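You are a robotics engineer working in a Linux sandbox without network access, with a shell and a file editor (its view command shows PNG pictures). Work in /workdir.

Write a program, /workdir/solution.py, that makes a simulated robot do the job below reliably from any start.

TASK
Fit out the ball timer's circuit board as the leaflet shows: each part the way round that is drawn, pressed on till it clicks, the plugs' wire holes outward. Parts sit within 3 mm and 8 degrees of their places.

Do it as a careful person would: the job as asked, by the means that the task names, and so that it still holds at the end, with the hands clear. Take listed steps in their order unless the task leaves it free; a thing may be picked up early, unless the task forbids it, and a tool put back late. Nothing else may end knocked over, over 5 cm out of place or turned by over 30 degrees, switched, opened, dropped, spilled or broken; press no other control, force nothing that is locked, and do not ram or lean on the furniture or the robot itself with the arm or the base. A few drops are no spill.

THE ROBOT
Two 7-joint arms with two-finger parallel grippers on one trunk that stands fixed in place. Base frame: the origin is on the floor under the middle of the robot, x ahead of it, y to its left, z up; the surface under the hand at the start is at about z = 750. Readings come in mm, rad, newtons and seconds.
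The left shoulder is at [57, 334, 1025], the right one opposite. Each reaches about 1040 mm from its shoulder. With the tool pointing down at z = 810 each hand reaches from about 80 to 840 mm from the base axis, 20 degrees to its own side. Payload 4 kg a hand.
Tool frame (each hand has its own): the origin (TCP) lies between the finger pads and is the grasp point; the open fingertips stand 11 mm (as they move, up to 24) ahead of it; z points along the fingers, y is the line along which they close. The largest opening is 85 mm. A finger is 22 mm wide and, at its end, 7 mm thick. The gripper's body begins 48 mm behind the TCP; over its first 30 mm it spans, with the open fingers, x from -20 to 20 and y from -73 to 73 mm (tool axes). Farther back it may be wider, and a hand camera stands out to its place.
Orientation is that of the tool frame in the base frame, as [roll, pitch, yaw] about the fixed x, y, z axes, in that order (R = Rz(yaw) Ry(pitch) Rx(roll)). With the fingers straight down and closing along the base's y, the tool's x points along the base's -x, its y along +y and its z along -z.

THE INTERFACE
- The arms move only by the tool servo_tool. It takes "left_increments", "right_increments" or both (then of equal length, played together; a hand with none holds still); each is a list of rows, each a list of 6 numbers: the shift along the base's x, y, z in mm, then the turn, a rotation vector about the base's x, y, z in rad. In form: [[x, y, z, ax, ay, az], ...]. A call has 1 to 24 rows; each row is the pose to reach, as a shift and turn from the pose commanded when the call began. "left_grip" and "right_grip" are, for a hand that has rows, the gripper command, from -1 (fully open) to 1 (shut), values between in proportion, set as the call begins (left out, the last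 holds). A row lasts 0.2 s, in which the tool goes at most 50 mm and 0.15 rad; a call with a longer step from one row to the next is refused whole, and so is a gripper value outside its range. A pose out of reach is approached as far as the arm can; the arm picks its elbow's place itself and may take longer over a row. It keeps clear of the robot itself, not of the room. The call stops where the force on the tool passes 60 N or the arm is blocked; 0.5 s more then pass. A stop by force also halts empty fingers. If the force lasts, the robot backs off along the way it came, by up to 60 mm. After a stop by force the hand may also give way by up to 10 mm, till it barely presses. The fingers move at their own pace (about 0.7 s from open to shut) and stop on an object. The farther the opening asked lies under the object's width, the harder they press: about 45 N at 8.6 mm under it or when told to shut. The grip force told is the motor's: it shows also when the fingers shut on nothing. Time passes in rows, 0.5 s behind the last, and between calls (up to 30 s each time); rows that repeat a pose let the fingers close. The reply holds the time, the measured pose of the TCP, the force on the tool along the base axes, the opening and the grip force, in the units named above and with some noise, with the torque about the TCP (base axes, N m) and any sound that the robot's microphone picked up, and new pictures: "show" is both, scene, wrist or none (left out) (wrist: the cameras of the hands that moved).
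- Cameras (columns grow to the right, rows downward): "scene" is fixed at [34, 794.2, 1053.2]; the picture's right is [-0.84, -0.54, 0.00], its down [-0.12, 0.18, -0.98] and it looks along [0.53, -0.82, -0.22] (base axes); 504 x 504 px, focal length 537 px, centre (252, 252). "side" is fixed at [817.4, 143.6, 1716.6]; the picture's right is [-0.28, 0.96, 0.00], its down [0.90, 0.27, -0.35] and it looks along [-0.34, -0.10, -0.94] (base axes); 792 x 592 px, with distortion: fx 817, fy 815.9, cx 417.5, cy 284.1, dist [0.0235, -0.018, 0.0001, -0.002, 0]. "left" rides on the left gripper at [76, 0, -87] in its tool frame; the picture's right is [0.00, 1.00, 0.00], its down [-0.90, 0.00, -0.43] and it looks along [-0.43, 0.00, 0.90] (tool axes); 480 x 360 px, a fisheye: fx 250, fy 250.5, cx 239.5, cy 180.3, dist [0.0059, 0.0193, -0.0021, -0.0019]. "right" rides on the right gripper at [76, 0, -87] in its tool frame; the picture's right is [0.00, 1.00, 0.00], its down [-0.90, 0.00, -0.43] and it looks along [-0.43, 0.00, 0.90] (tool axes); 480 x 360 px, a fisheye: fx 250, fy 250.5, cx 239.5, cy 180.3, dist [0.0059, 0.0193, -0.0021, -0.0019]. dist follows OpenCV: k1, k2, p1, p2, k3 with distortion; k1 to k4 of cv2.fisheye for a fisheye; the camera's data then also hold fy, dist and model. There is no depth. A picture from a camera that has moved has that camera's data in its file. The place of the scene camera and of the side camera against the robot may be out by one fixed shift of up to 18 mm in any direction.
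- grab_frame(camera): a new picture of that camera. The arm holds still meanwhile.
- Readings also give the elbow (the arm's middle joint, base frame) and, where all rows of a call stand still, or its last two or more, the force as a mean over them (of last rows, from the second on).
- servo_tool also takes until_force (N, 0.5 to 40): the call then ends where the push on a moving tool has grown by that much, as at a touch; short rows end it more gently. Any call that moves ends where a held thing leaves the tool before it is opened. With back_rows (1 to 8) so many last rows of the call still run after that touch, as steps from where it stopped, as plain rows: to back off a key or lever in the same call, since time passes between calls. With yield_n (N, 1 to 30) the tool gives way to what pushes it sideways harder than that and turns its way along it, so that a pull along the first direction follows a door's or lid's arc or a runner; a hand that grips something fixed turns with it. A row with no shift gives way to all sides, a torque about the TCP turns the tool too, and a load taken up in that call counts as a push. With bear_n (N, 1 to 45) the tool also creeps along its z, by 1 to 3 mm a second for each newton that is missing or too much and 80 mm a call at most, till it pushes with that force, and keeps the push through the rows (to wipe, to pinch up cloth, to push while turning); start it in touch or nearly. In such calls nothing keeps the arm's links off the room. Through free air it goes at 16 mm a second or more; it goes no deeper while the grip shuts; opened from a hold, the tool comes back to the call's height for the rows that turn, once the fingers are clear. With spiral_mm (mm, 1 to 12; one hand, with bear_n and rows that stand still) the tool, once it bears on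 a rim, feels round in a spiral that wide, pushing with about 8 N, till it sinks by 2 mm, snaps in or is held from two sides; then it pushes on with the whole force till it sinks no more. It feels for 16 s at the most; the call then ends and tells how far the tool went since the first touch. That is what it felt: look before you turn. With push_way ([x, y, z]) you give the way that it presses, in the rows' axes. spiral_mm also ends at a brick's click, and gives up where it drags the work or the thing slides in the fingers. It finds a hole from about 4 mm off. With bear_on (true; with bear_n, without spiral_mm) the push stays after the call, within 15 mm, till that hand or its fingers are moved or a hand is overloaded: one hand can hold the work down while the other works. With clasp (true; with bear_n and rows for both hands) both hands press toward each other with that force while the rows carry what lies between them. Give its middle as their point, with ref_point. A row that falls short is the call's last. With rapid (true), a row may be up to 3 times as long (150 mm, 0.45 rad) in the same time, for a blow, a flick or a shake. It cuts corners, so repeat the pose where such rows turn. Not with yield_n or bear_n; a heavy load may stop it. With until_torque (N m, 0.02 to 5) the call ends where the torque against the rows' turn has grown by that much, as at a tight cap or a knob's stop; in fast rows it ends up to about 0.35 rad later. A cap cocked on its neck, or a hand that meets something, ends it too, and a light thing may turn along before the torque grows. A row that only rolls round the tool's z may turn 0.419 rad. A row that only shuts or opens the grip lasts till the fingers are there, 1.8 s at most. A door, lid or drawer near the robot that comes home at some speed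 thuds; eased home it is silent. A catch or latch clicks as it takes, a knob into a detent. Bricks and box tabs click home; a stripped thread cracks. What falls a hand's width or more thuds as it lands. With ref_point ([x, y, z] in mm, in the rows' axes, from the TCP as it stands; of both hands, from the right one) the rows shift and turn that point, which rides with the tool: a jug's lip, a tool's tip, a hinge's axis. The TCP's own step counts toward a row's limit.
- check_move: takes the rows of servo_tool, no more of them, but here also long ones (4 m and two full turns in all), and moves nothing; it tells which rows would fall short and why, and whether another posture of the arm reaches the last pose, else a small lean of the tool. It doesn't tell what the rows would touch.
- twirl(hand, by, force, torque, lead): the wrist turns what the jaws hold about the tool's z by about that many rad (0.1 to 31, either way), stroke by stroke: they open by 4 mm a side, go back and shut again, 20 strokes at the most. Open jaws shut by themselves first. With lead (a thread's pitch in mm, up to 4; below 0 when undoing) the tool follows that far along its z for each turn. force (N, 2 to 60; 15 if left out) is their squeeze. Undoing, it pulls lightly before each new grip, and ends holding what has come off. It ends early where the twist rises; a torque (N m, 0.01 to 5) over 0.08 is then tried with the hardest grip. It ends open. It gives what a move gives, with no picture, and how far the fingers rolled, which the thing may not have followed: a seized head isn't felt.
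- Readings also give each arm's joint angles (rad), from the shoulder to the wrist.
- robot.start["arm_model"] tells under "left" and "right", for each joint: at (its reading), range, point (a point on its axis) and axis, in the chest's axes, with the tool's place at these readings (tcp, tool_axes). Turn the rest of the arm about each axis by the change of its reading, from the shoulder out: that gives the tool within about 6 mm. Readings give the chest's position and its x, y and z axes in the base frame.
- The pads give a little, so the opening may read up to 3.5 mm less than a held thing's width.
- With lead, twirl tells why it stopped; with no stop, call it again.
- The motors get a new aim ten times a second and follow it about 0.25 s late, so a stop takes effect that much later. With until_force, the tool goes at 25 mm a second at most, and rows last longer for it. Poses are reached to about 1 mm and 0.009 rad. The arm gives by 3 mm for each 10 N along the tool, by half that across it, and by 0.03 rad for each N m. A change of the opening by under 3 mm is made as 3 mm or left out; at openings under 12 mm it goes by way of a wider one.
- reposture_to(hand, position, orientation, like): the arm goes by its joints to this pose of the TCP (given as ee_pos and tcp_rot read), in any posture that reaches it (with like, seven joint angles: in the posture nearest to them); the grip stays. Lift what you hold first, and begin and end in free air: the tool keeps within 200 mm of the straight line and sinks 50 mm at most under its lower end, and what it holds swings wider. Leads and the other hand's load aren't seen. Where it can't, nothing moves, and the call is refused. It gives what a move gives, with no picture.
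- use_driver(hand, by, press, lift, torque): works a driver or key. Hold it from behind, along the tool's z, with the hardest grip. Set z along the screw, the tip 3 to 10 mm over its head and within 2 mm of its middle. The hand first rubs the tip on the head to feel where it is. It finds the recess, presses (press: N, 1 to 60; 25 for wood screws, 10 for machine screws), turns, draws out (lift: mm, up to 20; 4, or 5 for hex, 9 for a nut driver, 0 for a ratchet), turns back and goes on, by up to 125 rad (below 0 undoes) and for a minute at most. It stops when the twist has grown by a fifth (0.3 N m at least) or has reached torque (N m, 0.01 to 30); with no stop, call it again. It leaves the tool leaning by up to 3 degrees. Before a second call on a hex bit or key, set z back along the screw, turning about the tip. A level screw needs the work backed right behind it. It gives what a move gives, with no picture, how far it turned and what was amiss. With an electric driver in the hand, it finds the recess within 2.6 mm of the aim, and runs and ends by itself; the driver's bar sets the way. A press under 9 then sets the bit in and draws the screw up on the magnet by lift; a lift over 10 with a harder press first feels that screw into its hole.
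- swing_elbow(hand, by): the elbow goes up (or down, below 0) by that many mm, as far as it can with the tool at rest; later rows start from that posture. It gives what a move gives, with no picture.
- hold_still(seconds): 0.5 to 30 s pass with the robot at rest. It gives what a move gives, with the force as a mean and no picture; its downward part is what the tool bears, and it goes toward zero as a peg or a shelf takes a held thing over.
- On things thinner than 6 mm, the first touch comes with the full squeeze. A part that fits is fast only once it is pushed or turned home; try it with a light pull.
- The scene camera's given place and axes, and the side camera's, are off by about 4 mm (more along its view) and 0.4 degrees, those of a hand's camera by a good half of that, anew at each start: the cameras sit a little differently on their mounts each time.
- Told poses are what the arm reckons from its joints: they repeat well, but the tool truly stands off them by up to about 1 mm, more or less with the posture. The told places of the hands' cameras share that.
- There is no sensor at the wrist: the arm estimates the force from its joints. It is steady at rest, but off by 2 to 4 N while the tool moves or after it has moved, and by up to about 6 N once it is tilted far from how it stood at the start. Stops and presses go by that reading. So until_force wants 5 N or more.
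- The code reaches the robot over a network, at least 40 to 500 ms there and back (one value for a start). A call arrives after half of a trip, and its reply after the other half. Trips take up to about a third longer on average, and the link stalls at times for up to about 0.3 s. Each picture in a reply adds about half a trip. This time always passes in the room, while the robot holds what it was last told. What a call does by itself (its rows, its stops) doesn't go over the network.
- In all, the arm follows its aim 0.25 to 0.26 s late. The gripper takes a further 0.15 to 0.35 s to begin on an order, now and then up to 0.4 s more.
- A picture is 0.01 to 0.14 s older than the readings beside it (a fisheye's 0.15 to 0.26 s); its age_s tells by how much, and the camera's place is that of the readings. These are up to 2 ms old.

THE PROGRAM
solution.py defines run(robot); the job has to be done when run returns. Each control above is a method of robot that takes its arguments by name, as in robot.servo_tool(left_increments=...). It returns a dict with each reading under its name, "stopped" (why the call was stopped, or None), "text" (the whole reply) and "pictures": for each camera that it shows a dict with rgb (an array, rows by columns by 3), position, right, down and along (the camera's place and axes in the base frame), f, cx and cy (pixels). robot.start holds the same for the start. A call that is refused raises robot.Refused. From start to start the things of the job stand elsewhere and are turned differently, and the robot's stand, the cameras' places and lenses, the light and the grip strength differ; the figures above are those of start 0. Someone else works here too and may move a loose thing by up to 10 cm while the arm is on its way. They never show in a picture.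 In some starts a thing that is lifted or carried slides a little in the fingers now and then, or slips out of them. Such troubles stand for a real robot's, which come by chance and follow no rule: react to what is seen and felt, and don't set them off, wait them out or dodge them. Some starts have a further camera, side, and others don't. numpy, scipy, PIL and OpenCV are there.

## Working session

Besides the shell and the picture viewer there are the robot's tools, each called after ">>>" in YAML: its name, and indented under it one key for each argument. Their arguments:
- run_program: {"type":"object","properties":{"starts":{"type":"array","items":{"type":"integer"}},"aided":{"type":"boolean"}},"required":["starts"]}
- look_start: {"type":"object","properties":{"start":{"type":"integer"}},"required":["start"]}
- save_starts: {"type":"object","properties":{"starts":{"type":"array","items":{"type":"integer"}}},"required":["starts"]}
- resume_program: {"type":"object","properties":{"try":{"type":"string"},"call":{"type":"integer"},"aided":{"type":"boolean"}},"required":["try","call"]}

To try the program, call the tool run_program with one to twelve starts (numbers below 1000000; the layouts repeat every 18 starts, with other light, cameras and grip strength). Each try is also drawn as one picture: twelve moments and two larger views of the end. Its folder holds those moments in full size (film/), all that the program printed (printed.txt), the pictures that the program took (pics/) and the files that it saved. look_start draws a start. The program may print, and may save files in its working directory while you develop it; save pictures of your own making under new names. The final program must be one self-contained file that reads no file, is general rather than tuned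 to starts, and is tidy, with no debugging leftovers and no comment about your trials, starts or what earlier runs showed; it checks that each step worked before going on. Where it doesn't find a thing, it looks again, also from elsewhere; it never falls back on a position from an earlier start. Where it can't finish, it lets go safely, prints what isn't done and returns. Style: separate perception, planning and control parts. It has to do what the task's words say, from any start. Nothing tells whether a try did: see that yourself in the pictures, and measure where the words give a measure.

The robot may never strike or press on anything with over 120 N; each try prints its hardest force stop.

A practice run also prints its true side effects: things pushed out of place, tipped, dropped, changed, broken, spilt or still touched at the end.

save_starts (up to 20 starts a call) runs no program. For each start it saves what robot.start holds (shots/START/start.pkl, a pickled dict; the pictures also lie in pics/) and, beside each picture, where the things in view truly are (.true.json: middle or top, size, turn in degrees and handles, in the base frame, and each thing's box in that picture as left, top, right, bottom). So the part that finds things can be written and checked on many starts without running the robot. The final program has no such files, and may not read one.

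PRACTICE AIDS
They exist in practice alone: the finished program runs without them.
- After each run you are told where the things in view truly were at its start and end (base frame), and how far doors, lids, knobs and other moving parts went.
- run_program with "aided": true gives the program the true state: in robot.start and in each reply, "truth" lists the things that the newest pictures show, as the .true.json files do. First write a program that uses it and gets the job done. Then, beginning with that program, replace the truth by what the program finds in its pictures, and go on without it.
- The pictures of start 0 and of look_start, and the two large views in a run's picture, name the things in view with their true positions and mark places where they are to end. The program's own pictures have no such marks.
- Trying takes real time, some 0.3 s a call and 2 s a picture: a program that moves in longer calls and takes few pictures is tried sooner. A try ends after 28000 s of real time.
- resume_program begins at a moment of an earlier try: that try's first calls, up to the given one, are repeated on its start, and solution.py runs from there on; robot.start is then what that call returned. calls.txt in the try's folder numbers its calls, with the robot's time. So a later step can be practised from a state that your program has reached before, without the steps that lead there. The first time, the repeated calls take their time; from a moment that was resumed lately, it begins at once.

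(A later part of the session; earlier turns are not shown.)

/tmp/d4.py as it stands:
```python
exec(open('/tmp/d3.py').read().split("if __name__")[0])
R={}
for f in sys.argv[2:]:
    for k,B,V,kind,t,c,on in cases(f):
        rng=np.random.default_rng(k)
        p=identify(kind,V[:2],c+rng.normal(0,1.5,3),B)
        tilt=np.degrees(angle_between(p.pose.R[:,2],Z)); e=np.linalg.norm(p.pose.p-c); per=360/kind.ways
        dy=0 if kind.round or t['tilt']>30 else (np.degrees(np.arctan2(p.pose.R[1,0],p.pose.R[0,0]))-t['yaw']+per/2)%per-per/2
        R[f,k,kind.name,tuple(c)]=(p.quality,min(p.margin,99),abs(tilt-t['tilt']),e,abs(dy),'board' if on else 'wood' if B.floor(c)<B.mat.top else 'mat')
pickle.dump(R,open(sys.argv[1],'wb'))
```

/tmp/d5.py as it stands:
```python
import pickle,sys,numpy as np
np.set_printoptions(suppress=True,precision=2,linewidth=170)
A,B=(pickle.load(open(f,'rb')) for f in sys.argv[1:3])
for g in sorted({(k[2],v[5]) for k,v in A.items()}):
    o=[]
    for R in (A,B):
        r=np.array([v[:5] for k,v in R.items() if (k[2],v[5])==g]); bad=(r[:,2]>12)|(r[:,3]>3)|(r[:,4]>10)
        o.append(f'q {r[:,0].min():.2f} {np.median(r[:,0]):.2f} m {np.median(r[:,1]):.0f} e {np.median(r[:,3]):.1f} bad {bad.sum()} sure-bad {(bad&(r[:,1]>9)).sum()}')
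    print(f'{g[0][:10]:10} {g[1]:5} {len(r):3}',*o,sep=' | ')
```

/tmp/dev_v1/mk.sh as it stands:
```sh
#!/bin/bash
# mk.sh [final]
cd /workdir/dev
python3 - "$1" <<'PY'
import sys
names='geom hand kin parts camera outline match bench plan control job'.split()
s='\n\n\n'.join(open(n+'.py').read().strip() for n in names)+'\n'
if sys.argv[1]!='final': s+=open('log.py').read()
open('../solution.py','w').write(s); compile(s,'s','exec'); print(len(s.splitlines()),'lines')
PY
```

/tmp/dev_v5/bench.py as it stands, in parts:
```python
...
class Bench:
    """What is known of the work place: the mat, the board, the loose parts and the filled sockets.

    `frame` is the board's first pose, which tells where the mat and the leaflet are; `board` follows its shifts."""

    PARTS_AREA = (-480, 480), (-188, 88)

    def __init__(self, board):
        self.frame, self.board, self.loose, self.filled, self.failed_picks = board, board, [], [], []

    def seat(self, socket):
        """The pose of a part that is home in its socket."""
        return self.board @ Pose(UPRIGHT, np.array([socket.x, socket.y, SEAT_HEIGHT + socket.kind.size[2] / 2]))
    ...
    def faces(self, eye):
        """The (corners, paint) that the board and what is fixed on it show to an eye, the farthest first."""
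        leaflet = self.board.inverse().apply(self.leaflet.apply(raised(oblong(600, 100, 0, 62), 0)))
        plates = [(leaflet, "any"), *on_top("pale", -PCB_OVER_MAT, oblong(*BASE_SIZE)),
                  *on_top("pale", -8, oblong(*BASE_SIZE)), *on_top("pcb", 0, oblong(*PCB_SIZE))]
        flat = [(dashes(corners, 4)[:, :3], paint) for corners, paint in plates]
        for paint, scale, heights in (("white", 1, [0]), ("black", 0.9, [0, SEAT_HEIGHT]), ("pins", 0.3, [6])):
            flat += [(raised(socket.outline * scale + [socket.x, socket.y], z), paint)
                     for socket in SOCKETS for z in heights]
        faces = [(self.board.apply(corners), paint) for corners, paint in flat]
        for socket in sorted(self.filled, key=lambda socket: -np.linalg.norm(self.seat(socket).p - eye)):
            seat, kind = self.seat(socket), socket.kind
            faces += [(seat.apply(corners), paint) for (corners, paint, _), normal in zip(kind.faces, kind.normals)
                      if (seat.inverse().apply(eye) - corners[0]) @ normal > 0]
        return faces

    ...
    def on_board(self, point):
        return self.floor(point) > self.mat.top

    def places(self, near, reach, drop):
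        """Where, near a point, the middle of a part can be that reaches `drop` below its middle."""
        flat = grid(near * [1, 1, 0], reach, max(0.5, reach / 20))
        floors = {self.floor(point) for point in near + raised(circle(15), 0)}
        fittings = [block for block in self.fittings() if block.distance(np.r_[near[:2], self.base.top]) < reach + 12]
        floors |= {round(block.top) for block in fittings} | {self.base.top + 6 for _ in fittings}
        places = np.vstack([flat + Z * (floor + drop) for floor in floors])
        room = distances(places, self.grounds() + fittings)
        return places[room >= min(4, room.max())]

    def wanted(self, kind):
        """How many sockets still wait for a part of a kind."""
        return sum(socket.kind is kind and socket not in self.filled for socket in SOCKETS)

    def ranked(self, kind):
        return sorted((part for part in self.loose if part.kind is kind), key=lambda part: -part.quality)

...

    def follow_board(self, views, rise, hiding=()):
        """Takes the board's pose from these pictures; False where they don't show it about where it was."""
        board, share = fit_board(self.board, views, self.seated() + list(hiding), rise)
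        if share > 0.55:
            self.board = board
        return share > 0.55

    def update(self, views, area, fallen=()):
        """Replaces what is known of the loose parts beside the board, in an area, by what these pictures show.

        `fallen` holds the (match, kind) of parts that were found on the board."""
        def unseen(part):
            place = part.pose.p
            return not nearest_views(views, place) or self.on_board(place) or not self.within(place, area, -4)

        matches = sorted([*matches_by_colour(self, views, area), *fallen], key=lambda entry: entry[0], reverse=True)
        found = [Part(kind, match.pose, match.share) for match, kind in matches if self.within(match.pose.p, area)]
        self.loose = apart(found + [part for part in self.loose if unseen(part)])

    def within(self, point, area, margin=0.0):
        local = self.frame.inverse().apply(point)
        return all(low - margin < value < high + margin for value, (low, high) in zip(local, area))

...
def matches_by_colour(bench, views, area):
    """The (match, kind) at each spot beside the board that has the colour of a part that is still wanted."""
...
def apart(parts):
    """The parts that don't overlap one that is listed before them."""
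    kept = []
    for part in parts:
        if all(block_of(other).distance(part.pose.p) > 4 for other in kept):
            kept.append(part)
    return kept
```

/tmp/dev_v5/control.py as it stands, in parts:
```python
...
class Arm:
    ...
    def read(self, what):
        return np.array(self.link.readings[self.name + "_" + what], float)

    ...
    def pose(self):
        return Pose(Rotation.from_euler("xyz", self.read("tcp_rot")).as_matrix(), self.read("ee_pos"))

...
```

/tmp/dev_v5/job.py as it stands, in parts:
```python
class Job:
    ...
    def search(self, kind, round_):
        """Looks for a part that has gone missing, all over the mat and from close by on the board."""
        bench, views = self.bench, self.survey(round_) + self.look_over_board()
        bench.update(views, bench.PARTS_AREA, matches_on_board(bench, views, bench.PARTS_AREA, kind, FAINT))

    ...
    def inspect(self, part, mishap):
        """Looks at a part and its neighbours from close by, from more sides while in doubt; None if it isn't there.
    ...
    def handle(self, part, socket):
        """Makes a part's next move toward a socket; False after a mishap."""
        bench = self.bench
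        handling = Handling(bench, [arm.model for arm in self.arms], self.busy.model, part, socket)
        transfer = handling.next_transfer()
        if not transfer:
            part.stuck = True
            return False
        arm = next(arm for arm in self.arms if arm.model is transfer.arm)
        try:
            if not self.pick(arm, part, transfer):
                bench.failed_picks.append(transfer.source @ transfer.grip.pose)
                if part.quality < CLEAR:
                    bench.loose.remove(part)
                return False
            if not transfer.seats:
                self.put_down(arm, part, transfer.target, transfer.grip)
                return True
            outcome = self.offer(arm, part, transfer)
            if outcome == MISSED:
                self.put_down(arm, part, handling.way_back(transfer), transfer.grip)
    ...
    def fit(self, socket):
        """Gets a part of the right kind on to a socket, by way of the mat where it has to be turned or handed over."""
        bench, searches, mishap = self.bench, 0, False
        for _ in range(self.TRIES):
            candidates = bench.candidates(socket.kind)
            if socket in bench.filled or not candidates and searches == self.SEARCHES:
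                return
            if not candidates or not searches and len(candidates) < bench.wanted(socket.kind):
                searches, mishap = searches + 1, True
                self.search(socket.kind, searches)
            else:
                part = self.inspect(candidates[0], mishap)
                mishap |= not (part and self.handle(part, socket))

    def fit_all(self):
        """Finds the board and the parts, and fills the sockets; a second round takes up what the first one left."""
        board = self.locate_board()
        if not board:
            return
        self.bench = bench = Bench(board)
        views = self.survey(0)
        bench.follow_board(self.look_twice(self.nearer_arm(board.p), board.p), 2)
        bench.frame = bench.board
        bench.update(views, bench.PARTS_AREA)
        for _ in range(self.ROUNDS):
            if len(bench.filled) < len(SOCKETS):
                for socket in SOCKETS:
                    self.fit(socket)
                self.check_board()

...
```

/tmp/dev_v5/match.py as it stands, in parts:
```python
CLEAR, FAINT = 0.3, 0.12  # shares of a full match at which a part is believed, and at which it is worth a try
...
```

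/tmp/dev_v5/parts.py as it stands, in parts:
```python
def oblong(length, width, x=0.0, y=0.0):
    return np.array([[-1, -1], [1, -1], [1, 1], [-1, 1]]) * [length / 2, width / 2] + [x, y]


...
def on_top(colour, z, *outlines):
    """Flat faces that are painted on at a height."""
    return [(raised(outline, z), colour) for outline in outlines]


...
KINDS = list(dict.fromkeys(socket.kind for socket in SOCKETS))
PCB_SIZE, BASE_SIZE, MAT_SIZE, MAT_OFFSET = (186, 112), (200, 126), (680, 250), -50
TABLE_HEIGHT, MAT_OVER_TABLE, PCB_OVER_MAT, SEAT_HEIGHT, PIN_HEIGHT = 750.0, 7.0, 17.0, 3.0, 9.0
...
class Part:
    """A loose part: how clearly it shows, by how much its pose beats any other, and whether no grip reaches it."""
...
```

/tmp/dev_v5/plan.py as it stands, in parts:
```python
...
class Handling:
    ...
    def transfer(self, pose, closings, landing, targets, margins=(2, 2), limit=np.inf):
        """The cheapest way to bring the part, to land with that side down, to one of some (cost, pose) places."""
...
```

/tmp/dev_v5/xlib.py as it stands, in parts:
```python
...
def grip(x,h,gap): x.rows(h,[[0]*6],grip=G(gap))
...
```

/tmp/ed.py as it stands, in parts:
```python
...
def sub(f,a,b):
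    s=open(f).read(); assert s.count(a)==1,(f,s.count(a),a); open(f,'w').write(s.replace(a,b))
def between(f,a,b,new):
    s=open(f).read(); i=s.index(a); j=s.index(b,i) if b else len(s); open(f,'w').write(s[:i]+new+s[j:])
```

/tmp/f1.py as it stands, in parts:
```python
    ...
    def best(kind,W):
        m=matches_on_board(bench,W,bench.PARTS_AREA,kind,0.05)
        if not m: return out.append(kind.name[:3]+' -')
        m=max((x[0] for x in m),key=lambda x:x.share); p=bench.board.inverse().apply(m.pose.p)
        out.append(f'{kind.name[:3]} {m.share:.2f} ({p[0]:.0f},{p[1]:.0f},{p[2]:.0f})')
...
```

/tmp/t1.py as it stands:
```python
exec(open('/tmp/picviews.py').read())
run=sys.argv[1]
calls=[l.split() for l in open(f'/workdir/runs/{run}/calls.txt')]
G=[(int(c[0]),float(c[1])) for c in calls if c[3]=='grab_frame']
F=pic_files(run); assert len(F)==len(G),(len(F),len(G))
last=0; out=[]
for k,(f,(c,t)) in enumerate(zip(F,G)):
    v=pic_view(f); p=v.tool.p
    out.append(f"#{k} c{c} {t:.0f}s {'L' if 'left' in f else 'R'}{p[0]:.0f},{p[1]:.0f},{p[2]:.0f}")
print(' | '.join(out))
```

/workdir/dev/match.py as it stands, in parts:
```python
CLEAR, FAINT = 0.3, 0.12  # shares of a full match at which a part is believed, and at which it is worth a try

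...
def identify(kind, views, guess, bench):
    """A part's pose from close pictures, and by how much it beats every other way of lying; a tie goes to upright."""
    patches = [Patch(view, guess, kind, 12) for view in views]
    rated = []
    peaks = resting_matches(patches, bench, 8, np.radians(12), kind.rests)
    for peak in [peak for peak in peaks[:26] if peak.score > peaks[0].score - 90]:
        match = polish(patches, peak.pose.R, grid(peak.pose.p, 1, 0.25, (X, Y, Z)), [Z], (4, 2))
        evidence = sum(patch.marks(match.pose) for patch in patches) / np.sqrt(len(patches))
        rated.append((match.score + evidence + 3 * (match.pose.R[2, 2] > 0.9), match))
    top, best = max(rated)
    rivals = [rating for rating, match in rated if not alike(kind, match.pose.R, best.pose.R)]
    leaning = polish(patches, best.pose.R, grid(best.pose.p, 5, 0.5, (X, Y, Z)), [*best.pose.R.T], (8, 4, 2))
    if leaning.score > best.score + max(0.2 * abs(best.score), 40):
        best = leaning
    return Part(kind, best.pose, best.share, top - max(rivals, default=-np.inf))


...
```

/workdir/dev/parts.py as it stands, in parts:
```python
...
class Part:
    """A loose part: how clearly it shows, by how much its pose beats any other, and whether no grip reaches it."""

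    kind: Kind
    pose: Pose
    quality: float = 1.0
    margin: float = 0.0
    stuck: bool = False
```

```bash
kill -- -$(cat /tmp/bash_jobs.1000/d11aa46dfa98/pid); cd /workdir/dev; python3 - <<'E'
exec(open('/tmp/ed.py').read())
sub('parts.py','''    """A loose part: how clearly it shows, by how much its pose beats any other, and whether no grip reaches it."""

    kind: Kind
    pose: Pose
    quality: float = 1.0
    margin: float = 0.0
''','''    """A loose part: its match's share and score, by how much its pose beats any other, and whether no grip fits."""

    kind: Kind
    pose: Pose
    quality: float = 1.0
    score: float = 0.0
    margin: float = 0.0
''')
sub('match.py','''CLEAR, FAINT = 0.3, 0.12  # shares of a full match at which a part is believed, and at which it is worth a try''',
'''PLAIN, CLEAR, FAINT = 0.45, 0.3, 0.12  # shares of a full match at which a part is beyond doubt, believed, worth a try''')
sub('match.py','Part(kind, best.pose, best.share, top - max','Part(kind, best.pose, best.share, best.score, top - max')
sub('bench.py','''        self.frame, self.board, self.loose, self.filled, self.failed_picks = board, board, [], [], []
''','''        self.frame, self.board, self.loose, self.filled = board, board, [], []
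        self.failed_picks, self.letdowns = [], []
''')
sub('bench.py','''    `frame` is the board's first pose, which tells where the mat and the leaflet are; `board` follows its shifts."""''',
'''    `frame` is the board's first pose, which tells where the mat and the leaflet are; `board` follows its shifts.
    `failed_picks` holds the tool's poses, and `letdowns` the places, at which no part could be taken."""''')
sub('bench.py','''        plates = [(leaflet, "any"), *on_top("pale", -PCB_OVER_MAT, oblong(*BASE_SIZE)),
                  *on_top("pale", -8, oblong(*BASE_SIZE)), *on_top("pcb", 0, oblong(*PCB_SIZE))]
''','''        shadow = oblong(BASE_SIZE[0] + 60, 50, 0, 80)
        plates = [*on_top("dark", -PCB_OVER_MAT, shadow), (leaflet, "any"),
                  *on_top("pale", -PCB_OVER_MAT, oblong(*BASE_SIZE)), *on_top("pale", -8, oblong(*BASE_SIZE)),
                  *on_top("pcb", 0, oblong(*PCB_SIZE))]
''')
sub('bench.py','''        return places[room >= min(4, room.max())]
''','''        return places[(room >= min(4, room.max())) & (room <= max(drop + 7.5, room.min()))]
''')
between('bench.py','    def ranked(self, kind):','    def follow_board','''    def promise(self, part):
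        """A part's quality, less where it shows among the board's fittings or where taking a part has failed."""
        place = part.pose.p
        failures = sum(np.linalg.norm(place - letdown) < part.kind.radius for letdown in self.letdowns)
        return part.quality * 0.6 ** (failures + self.on_board(place))

    def ranked(self, kind):
        return sorted((part for part in self.loose if part.kind is kind), key=self.promise, reverse=True)

    def candidates(self, kind):
        """The parts of a kind in the order to take them; a likely one that is in the way, on the board, goes first."""
        free = [part for part in self.ranked(kind) if not part.stuck]
        first = [part for part in free[:self.wanted(kind)] if part.quality > CLEAR and self.on_board(part.pose.p)]
        return first + [part for part in free if part not in first]

    def short_of(self, kind):
        """Whether fewer parts of a kind are known than are wanted, leaving out those that there is cause to doubt."""
        return sum(self.promise(part) >= min(part.quality, CLEAR) for part in self.candidates(kind)) < self.wanted(kind)

    def likely_parts(self):
        """The loose parts that are taken for real: the best of each kind that is still wanted, and the plain finds."""
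        return [part for kind in KINDS for rank, part in enumerate(self.ranked(kind)) if rank < self.wanted(kind)
                or part.quality > PLAIN and (self.wanted(kind) or not self.on_board(part.pose.p))]

''')
sub('bench.py','''        matches = sorted([*matches_by_colour(self, views, area), *fallen], key=lambda entry: entry[0], reverse=True)
        found = [Part(kind, match.pose, match.share) for match, kind in matches if self.within(match.pose.p, area)]
''','''        found = [Part(kind, match.pose, match.share, match.score)
                 for match, kind in [*matches_by_colour(self, views, area), *fallen] if self.within(match.pose.p, area)]
''')
sub('bench.py','''    """The parts that don't overlap one that is listed before them."""
    kept = []
    for part in parts:
''','''    """The parts that don't overlap one with a higher score."""
    kept = []
    for part in sorted(parts, key=lambda part: -part.score):
''')
sub('job.py','''        if not transfer:
            part.stuck = True
            return False
''','''        if not transfer:
            bench.letdowns.append(part.pose.p)
            part.stuck = True
            return False
''')
sub('job.py','''                bench.failed_picks.append(transfer.source @ transfer.grip.pose)
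''','''                bench.letdowns.append(part.pose.p)
                bench.failed_picks.append(transfer.source @ transfer.grip.pose)
''')
between('job.py','        bench, searches, mishap = self.bench, 0, False','    def fit_all','''        bench, searches, searched, mishap = self.bench, 0, False, False
        for _ in range(self.TRIES):
            candidates = bench.candidates(socket.kind)
            if socket in bench.filled or not candidates and searches >= self.SEARCHES:
                return
            if not candidates or not searched and bench.short_of(socket.kind):
                searches, searched, mishap = searches + 1, True, True
                self.search(socket.kind, searches)
            else:
                part = self.inspect(candidates[0], mishap)
                if not part and candidates[0].quality > PLAIN:
                    searched = False
                mishap |= not (part and self.handle(part, socket))

''')
E
awk 'length>120' head.py geom.py hand.py kin.py parts.py camera.py outline.py match.py bench.py plan.py control.py job.py; grep -n "Part(" *.py /tmp/d*.py | head -20; cd ..; time python3 /tmp/t3.py | grep -v '^[0-9]'
```

```text
bench.py:75:        return [block_of(Part(socket.kind, self.seat(socket))) for socket in self.filled]
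bench.py:175:        found = [Part(kind, match.pose, match.share, match.score)
job.py:153:        view, held = self.picture(arm), Part(part.kind, arm.pose @ grip.pose.inverse())
match.py:176:    return Part(kind, best.pose, best.share, best.score, top - max(rivals, default=-np.inf))
survey contr[579.  59. 766.]0.51 displ[533. 128. 767.]0.38 relay[ 638. -146.  766.]0.70 speed[743. 266. 769.]0.67 relay[ 534. -211.  766.]0.43 buzze[674. 249. 760.]0.49 buzze[594.  70. 762.]0.17
display look displ[532. 129. 767.]0.47 contr[579.  59. 766.]0.51 relay[ 638. -146.  766.]0.70 speed[743. 266. 769.]0.67 relay[ 534. -211.  766.]0.43 contr[547. 140. 763.]0.25 buzze[674. 249. 760.]0.49 buzze[575.  78. 762.]0.12
True [690.97  60.72 775.82]
search contr[578.  58. 763.]0.54 relay[ 638. -146.  767.]0.66 contr[715. 164. 764.]0.23 relay[ 535. -212.  764.]0.45 speed[745. 265. 766.]0.63 buzze[674. 248. 763.]0.42 buzze[591.  70. 763.]0.34 buzze[659. -59. 762.]0.24
real	3m5.171s
user	2m53.760s
sys	0m0.485s
```

```bash
cd /workdir; python3 /tmp/t1.py 034_start1019 | tr '|' '\n' | tail -5; sed -e 's/^        rng=np.random.default_rng(k)/        if not (on or t["tilt"]>3 and not kind.name.endswith("lamp")): continue\n        rng=np.random.default_rng(k)/' /tmp/d4.py > /tmp/d4b.py; RUNS=$(cd runs; ls -d 02[2-5]_* 020_* 016_*); time (SRC=/tmp/dev_v5 python3 /tmp/d4b.py /tmp/r_old.pkl $RUNS & python3 /tmp/d4b.py /tmp/r_new.pkl $RUNS; wait); python3 /tmp/d5.py /tmp/r_old.pkl /tmp/r_new.pkl; cat dev/exp2.py
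```

```text
 #70 c462 981s R665,-309,819 
 #71 c470 996s R775,-67,832 
 #72 c483 1015s R742,-1,825 
 #73 c486 1018s R741,22,825 
 #74 c489 1021s R742,-100,824
buzzer     board   2 | q 0.27 0.32 m 9 e 2.9 bad 1 sure-bad 0 | q 0.27 0.32 m 9 e 2.9 bad 1 sure-bad 0
buzzer     mat    36 | q 0.47 0.68 m 19 e 0.8 bad 1 sure-bad 0 | q 0.47 0.68 m 19 e 0.8 bad 1 sure-bad 0
buzzer     wood    2 | q 0.42 0.51 m 25 e 1.8 bad 0 sure-bad 0 | q 0.49 0.58 m 25 e 1.8 bad 0 sure-bad 0
controller board   6 | q 0.40 0.46 m 99 e 1.0 bad 1 sure-bad 0 | q 0.40 0.46 m 99 e 1.0 bad 1 sure-bad 0
controller mat    37 | q 0.51 0.63 m 99 e 1.0 bad 1 sure-bad 1 | q 0.48 0.64 m 99 e 1.0 bad 1 sure-bad 1
display    board   3 | q 0.30 0.33 m 48 e 1.9 bad 0 sure-bad 0 | q 0.32 0.43 m 52 e 1.9 bad 0 sure-bad 0
display    mat    30 | q 0.18 0.52 m 99 e 1.1 bad 2 sure-bad 0 | q 0.21 0.56 m 99 e 1.1 bad 2 sure-bad 0
display    wood    1 | q 0.51 0.51 m 99 e 0.1 bad 0 sure-bad 0 | q 0.61 0.61 m 99 e 0.5 bad 0 sure-bad 0
green lamp board   3 | q 0.21 0.27 m 30 e 1.1 bad 0 sure-bad 0 | q 0.21 0.27 m 30 e 1.1 bad 0 sure-bad 0
green lamp mat    53 | q 0.66 0.75 m 84 e 0.9 bad 0 sure-bad 0 | q 0.66 0.75 m 85 e 0.9 bad 0 sure-bad 0
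green lamp wood    3 | q 0.38 0.53 m 75 e 0.9 bad 0 sure-bad 0 | q 0.52 0.62 m 80 e 0.9 bad 0 sure-bad 0
red lamp   board   5 | q 0.66 0.69 m 76 e 0.6 bad 1 sure-bad 1 | q 0.66 0.69 m 76 e 0.6 bad 1 sure-bad 1
red lamp   mat    58 | q 0.56 0.75 m 86 e 0.9 bad 0 sure-bad 0 | q 0.56 0.75 m 86 e 0.9 bad 0 sure-bad 0
red lamp   wood    1 | q 0.64 0.64 m 73 e 2.4 bad 0 sure-bad 0 | q 0.64 0.64 m 73 e 2.4 bad 0 sure-bad 0
relay      board   7 | q 0.69 0.77 m 0 e 0.6 bad 0 sure-bad 0 | q 0.69 0.77 m 0 e 0.6 bad 0 sure-bad 0
relay      mat    57 | q 0.54 0.81 m 61 e 0.9 bad 1 sure-bad 0 | q 0.54 0.80 m 61 e 0.9 bad 1 sure-bad 0
speed knob board   1 | q 0.51 0.51 m 18 e 0.5 bad 0 sure-bad 0 | q 0.57 0.57 m 18 e 0.5 bad 0 sure-bad 0
speed knob mat    26 | q 0.34 0.78 m 19 e 0.8 bad 0 sure-bad 0 | q 0.57 0.79 m 19 e 0.8 bad 0 sure-bad 0
speed knob wood    1 | q 0.77 0.77 m 18 e 1.2 bad 0 sure-bad 0 | q 0.85 0.85 m 20 e 1.1 bad 0 sure-bad 0
terminal p board   5 | q 0.39 0.53 m 37 e 0.9 bad 0 sure-bad 0 | q 0.39 0.53 m 37 e 0.9 bad 0 sure-bad 0
terminal p mat    52 | q 0.67 0.81 m 26 e 0.9 bad 0 sure-bad 0 | q 0.71 0.81 m 26 e 0.9 bad 0 sure-bad 0
terminal p wood    3 | q 0.52 0.52 m 2 e 1.4 bad 1 sure-bad 0 | q 0.62 0.62 m 2 e 1.3 bad 1 sure-bad 0
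white butt board   2 | q 0.56 0.59 m 0 e 0.5 bad 0 sure-bad 0 | q 0.58 0.61 m 0 e 0.5 bad 0 sure-bad 0
white butt mat    25 | q 0.63 0.76 m 16 e 0.8 bad 0 sure-bad 0 | q 0.68 0.78 m 16 e 0.8 bad 0 sure-bad 0
white butt wood    2 | q 0.69 0.71 m 8 e 0.8 bad 0 sure-bad 0 | q 0.76 0.79 m 9 e 0.8 bad 0 sure-bad 0
yellow but board   3 | q 0.71 0.74 m 16 e 0.8 bad 0 sure-bad 0 | q 0.71 0.74 m 16 e 0.8 bad 0 sure-bad 0
yellow but mat    34 | q 0.66 0.80 m 14 e 1.1 bad 1 sure-bad 0 | q 0.66 0.81 m 14 e 1.1 bad 1 sure-bad 0
yellow but wood    3 | q 0.73 0.85 m 16 e 0.6 bad 0 sure-bad 0 | q 0.73 0.85 m 16 e 0.6 bad 0 sure-bad 0


_rng = np.random.default_rng()
_done = set()
_offer0 = Job.offer
def _offer(self, arm, part, transfer):
    key = tuple(np.round(self.bench.board.inverse().apply(transfer.target.p) / 10).tolist())
    first = key not in _done
    _done.add(key)
    if first and _rng.uniform() < 0.6:
        on = self.bench.board.inverse().apply(transfer.target.p)
        f = _rng.uniform(0, 1)
        spot = self.bench.board.apply([np.clip(on[0] + _rng.normal(0, 30), -85, 85), on[1] * f + (1 - f) * -60, on[2] + _rng.uniform(25, 45)])
        goal = Pose(transfer.target.R, spot) @ transfer.grip.pose
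        if self.go(arm, goal):
            L('   TEST DROP', f'c{CALLS[0]}', self.bench.board.inverse().apply(spot))
            arm.load = None
            arm.servo([[k * 6.0, 0, 0, 0, 0, 0] for k in range(1, 4)], transfer.grip.width + 8)
            arm.lift(10)
            arm.servo(arm.STILL, 0)
            raise Dropped
    return _offer0(self, arm, part, transfer)
Job.offer = _offerTraceback (most recent call last):
  File "/tmp/d4b.py", line 4, in <module>
    for k,B,V,kind,t,c,on in cases(f):
                             ~~~~~^^^
  File "<string>", line 5, in cases
FileNotFoundError: [Errno 2] No such file or directory: '/workdir/runs/016_start44/shots.pkl'
Traceback (most recent call last):
  File "/tmp/d4b.py", line 4, in <module>
    for k,B,V,kind,t,c,on in cases(f):
                             ~~~~~^^^
  File "<string>", line 5, in cases
FileNotFoundError: [Errno 2] No such file or directory: '/workdir/runs/016_start44/shots.pkl'

real	0m0.658s
user	0m1.112s
sys	0m0.097s
```

```bash
cd /workdir/dev; ls; cat mk.sh; wc -l *.py; diff -rq /tmp/dev_v5 . | head -20; ls ../runs | tail -30
```

```text
bench.py
c1.py
cam.py
camera.py
control.py
data.py
e1.py
e2.py
e3.py
e4.py
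e5.py
e6.py
e7.py
e8.py
exp1.py
exp2.py
final_v1.txt
final_v2.txt
fitboard.py
geom.py
hand.py
head.py
job.py
kin.py
lib.py
log.py
match.py
mk.sh
outline.py
parts.py
plan.py
sheet.py
swivel.py
x2.py
x3.py
xlib.py
#!/bin/bash
# mk.sh [final]
cd /workdir/dev
python3 - "$1" <<'PY'
import sys
read=lambda n: open(n+'.py').read().strip()
bar='# '+'-'*118
sections=[('Models: geometry, the robot, the parts and the board (mm and rad, in the base frame unless told otherwise)','geom hand kin parts'),
 ('Perception: what the hand cameras show of the board and the parts','camera outline match bench'),
 ('Planning: grips, moves, viewpoints and routes; nothing here moves the robot','plan'),
 ('Control: the arms, their grippers and their cameras','control'),
 ('The job: the steps in their order, their checks and what follows a mishap','job')]
s=read('head')+'\n'
for title,names in sections:
    s+=f'\n\n{bar}\n# {title}\n{bar}\n\n'+'\n\n\n'.join(map(read,names.split()))+'\n'
if sys.argv[1]!='final': s+=open('log.py').read()
open('../solution.py','w').write(s); compile(s,'s','exec'); print(len(s.splitlines()),'lines')
PY
   271 bench.py
    52 c1.py
    20 cam.py
   104 camera.py
   188 control.py
     3 data.py
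    15 e1.py
    24 e2.py
    22 e3.py
    29 e4.py
    15 e5.py
    15 e6.py
    12 e7.py
    25 e8.py
    45 exp1.py
    23 exp2.py
    46 fitboard.py
    45 geom.py
    61 hand.py
    15 head.py
   252 job.py
    67 kin.py
    35 lib.py
   107 log.py
   201 match.py
   124 outline.py
   168 parts.py
   296 plan.py
    14 sheet.py
    11 swivel.py
    23 x2.py
    24 x3.py
    54 xlib.py
  2406 total
Files /tmp/dev_v5/bench.py and ./bench.py differ
Files /tmp/dev_v5/job.py and ./job.py differ
Files /tmp/dev_v5/match.py and ./match.py differ
Files /tmp/dev_v5/parts.py and ./parts.py differ
024_start58
025_start56
025_start59
025_start62
025_start63
025_start64
025_start66
025_start69
025_start71
026_start1008
026_start1009
026_start1010
026_start1011
026_start1012
026_start1013
026_start1014
026_start1015
026_start1016
033_start1012
033_start1017
034_start1018
034_start1019
034_start1020
034_start1021
034_start1022
034_start1023
034_start1024
034_start1025
034_start1030
034_start1032
```

```bash
cd /workdir/dev; for f in head geom hand kin parts camera outline match bench plan control job; do diff -u /tmp/dev_v5/$f.py $f.py; done
```

```text
--- /tmp/dev_v5/parts.py	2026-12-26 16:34:21.167570207 +0000
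+++ parts.py	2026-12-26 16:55:11.278983524 +0000
@@ -156,11 +156,12 @@
 
 @dataclass(eq=False)
 class Part:
-    """A loose part: how clearly it shows, by how much its pose beats any other, and whether no grip reaches it."""
+    """A loose part: its match's share and score, by how much its pose beats any other, and whether no grip fits."""
 
     kind: Kind
     pose: Pose
     quality: float = 1.0
+    score: float = 0.0
     margin: float = 0.0
     stuck: bool = False
 
--- /tmp/dev_v5/match.py	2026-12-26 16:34:21.170491326 +0000
+++ match.py	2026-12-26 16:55:11.290672283 +0000
@@ -1,4 +1,4 @@
-CLEAR, FAINT = 0.3, 0.12  # shares of a full match at which a part is believed, and at which it is worth a try
+PLAIN, CLEAR, FAINT = 0.45, 0.3, 0.12  # shares of a full match at which a part is beyond doubt, believed, worth a try
 
 
 class Patch:
@@ -173,7 +173,7 @@
     leaning = polish(patches, best.pose.R, grid(best.pose.p, 5, 0.5, (X, Y, Z)), [*best.pose.R.T], (8, 4, 2))
     if leaning.score > best.score + max(0.2 * abs(best.score), 40):
         best = leaning
-    return Part(kind, best.pose, best.share, top - max(rivals, default=-np.inf))
+    return Part(kind, best.pose, best.share, best.score, top - max(rivals, default=-np.inf))
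 
 
 def nearest_views(views, point):
--- /tmp/dev_v5/bench.py	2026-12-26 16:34:21.166433337 +0000
+++ bench.py	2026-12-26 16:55:11.308699642 +0000
@@ -38,12 +38,14 @@
 class Bench:
     """What is known of the work place: the mat, the board, the loose parts and the filled sockets.
 
-    `frame` is the board's first pose, which tells where the mat and the leaflet are; `board` follows its shifts."""
+    `frame` is the board's first pose, which tells where the mat and the leaflet are; `board` follows its shifts.
+    `failed_picks` holds the tool's poses, and `letdowns` the places, at which no part could be taken."""
 
     PARTS_AREA = (-480, 480), (-188, 88)
 
     def __init__(self, board):
-        self.frame, self.board, self.loose, self.filled, self.failed_picks = board, board, [], [], []
+        self.frame, self.board, self.loose, self.filled = board, board, [], []
+        self.failed_picks, self.letdowns = [], []
 
     def seat(self, socket):
         """The pose of a part that is home in its socket."""
@@ -81,8 +83,10 @@
     def faces(self, eye):
         """The (corners, paint) that the board and what is fixed on it show to an eye, the farthest first."""
         leaflet = self.board.inverse().apply(self.leaflet.apply(raised(oblong(600, 100, 0, 62), 0)))
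-        plates = [(leaflet, "any"), *on_top("pale", -PCB_OVER_MAT, oblong(*BASE_SIZE)),
-                  *on_top("pale", -8, oblong(*BASE_SIZE)), *on_top("pcb", 0, oblong(*PCB_SIZE))]
+        shadow = oblong(BASE_SIZE[0] + 60, 50, 0, 80)
+        plates = [*on_top("dark", -PCB_OVER_MAT, shadow), (leaflet, "any"),
+                  *on_top("pale", -PCB_OVER_MAT, oblong(*BASE_SIZE)), *on_top("pale", -8, oblong(*BASE_SIZE)),
+                  *on_top("pcb", 0, oblong(*PCB_SIZE))]
         flat = [(dashes(corners, 4)[:, :3], paint) for corners, paint in plates]
         for paint, scale, heights in (("white", 1, [0]), ("black", 0.9, [0, SEAT_HEIGHT]), ("pins", 0.3, [6])):
             flat += [(raised(socket.outline * scale + [socket.x, socket.y], z), paint)
@@ -123,24 +127,35 @@
         floors |= {round(block.top) for block in fittings} | {self.base.top + 6 for _ in fittings}
         places = np.vstack([flat + Z * (floor + drop) for floor in floors])
         room = distances(places, self.grounds() + fittings)
-        return places[room >= min(4, room.max())]
+        return places[(room >= min(4, room.max())) & (room <= max(drop + 7.5, room.min()))]
 
     def wanted(self, kind):
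         """How many sockets still wait for a part of a kind."""
         return sum(socket.kind is kind and socket not in self.filled for socket in SOCKETS)
 
+    def promise(self, part):
+        """A part's quality, less where it shows among the board's fittings or where taking a part has failed."""
+        place = part.pose.p
+        failures = sum(np.linalg.norm(place - letdown) < part.kind.radius for letdown in self.letdowns)
+        return part.quality * 0.6 ** (failures + self.on_board(place))
+
     def ranked(self, kind):
-        return sorted((part for part in self.loose if part.kind is kind), key=lambda part: -part.quality)
+        return sorted((part for part in self.loose if part.kind is kind), key=self.promise, reverse=True)
 
     def candidates(self, kind):
-        """The parts of a kind in the order to take them: one that lies on the board is in the way, and goes first."""
+        """The parts of a kind in the order to take them; a likely one that is in the way, on the board, goes first."""
         free = [part for part in self.ranked(kind) if not part.stuck]
-        return sorted(free, key=lambda part: not (part.quality > CLEAR and self.on_board(part.pose.p)))
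+        first = [part for part in free[:self.wanted(kind)] if part.quality > CLEAR and self.on_board(part.pose.p)]
+        return first + [part for part in free if part not in first]
+
+    def short_of(self, kind):
+        """Whether fewer parts of a kind are known than are wanted, leaving out those that there is cause to doubt."""
+        return sum(self.promise(part) >= min(part.quality, CLEAR) for part in self.candidates(kind)) < self.wanted(kind)
 
     def likely_parts(self):
-        """The loose parts that are taken for real: the plain finds, and the best of each kind that is still wanted."""
-        return [part for kind in KINDS for rank, part in enumerate(self.ranked(kind))
-                if rank < self.wanted(kind) or part.quality > 0.45]
+        """The loose parts that are taken for real: the best of each kind that is still wanted, and the plain finds."""
+        return [part for kind in KINDS for rank, part in enumerate(self.ranked(kind)) if rank < self.wanted(kind)
+                or part.quality > PLAIN and (self.wanted(kind) or not self.on_board(part.pose.p))]
 
     def follow_board(self, views, rise, hiding=()):
         """Takes the board's pose from these pictures; False where they don't show it about where it was."""
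@@ -157,8 +172,8 @@
             place = part.pose.p
             return not nearest_views(views, place) or self.on_board(place) or not self.within(place, area, -4)
 
-        matches = sorted([*matches_by_colour(self, views, area), *fallen], key=lambda entry: entry[0], reverse=True)
-        found = [Part(kind, match.pose, match.share) for match, kind in matches if self.within(match.pose.p, area)]
+        found = [Part(kind, match.pose, match.share, match.score)
+                 for match, kind in [*matches_by_colour(self, views, area), *fallen] if self.within(match.pose.p, area)]
         self.loose = apart(found + [part for part in self.loose if unseen(part)])
 
     def within(self, point, area, margin=0.0):
@@ -248,9 +263,9 @@
 
 
 def apart(parts):
-    """The parts that don't overlap one that is listed before them."""
+    """The parts that don't overlap one with a higher score."""
     kept = []
-    for part in parts:
+    for part in sorted(parts, key=lambda part: -part.score):
         if all(block_of(other).distance(part.pose.p) > 4 for other in kept):
             kept.append(part)
     return kept
--- /tmp/dev_v5/job.py	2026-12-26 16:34:21.167594207 +0000
+++ job.py	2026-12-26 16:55:11.314251112 +0000
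@@ -162,11 +162,13 @@
         handling = Handling(bench, [arm.model for arm in self.arms], self.busy.model, part, socket)
         transfer = handling.next_transfer()
         if not transfer:
+            bench.letdowns.append(part.pose.p)
             part.stuck = True
             return False
         arm = next(arm for arm in self.arms if arm.model is transfer.arm)
         try:
             if not self.pick(arm, part, transfer):
+                bench.letdowns.append(part.pose.p)
                 bench.failed_picks.append(transfer.source @ transfer.grip.pose)
                 if part.quality < CLEAR:
                     bench.loose.remove(part)
@@ -189,16 +191,18 @@
 
     def fit(self, socket):
         """Gets a part of the right kind on to a socket, by way of the mat where it has to be turned or handed over."""
-        bench, searches, mishap = self.bench, 0, False
+        bench, searches, searched, mishap = self.bench, 0, False, False
         for _ in range(self.TRIES):
             candidates = bench.candidates(socket.kind)
-            if socket in bench.filled or not candidates and searches == self.SEARCHES:
+            if socket in bench.filled or not candidates and searches >= self.SEARCHES:
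                 return
-            if not candidates or not searches and len(candidates) < bench.wanted(socket.kind):
-                searches, mishap = searches + 1, True
+            if not candidates or not searched and bench.short_of(socket.kind):
+                searches, searched, mishap = searches + 1, True, True
                 self.search(socket.kind, searches)
             else:
                 part = self.inspect(candidates[0], mishap)
+                if not part and candidates[0].quality > PLAIN:
+                    searched = False
                 mishap |= not (part and self.handle(part, socket))
 
     def fit_all(self):
```

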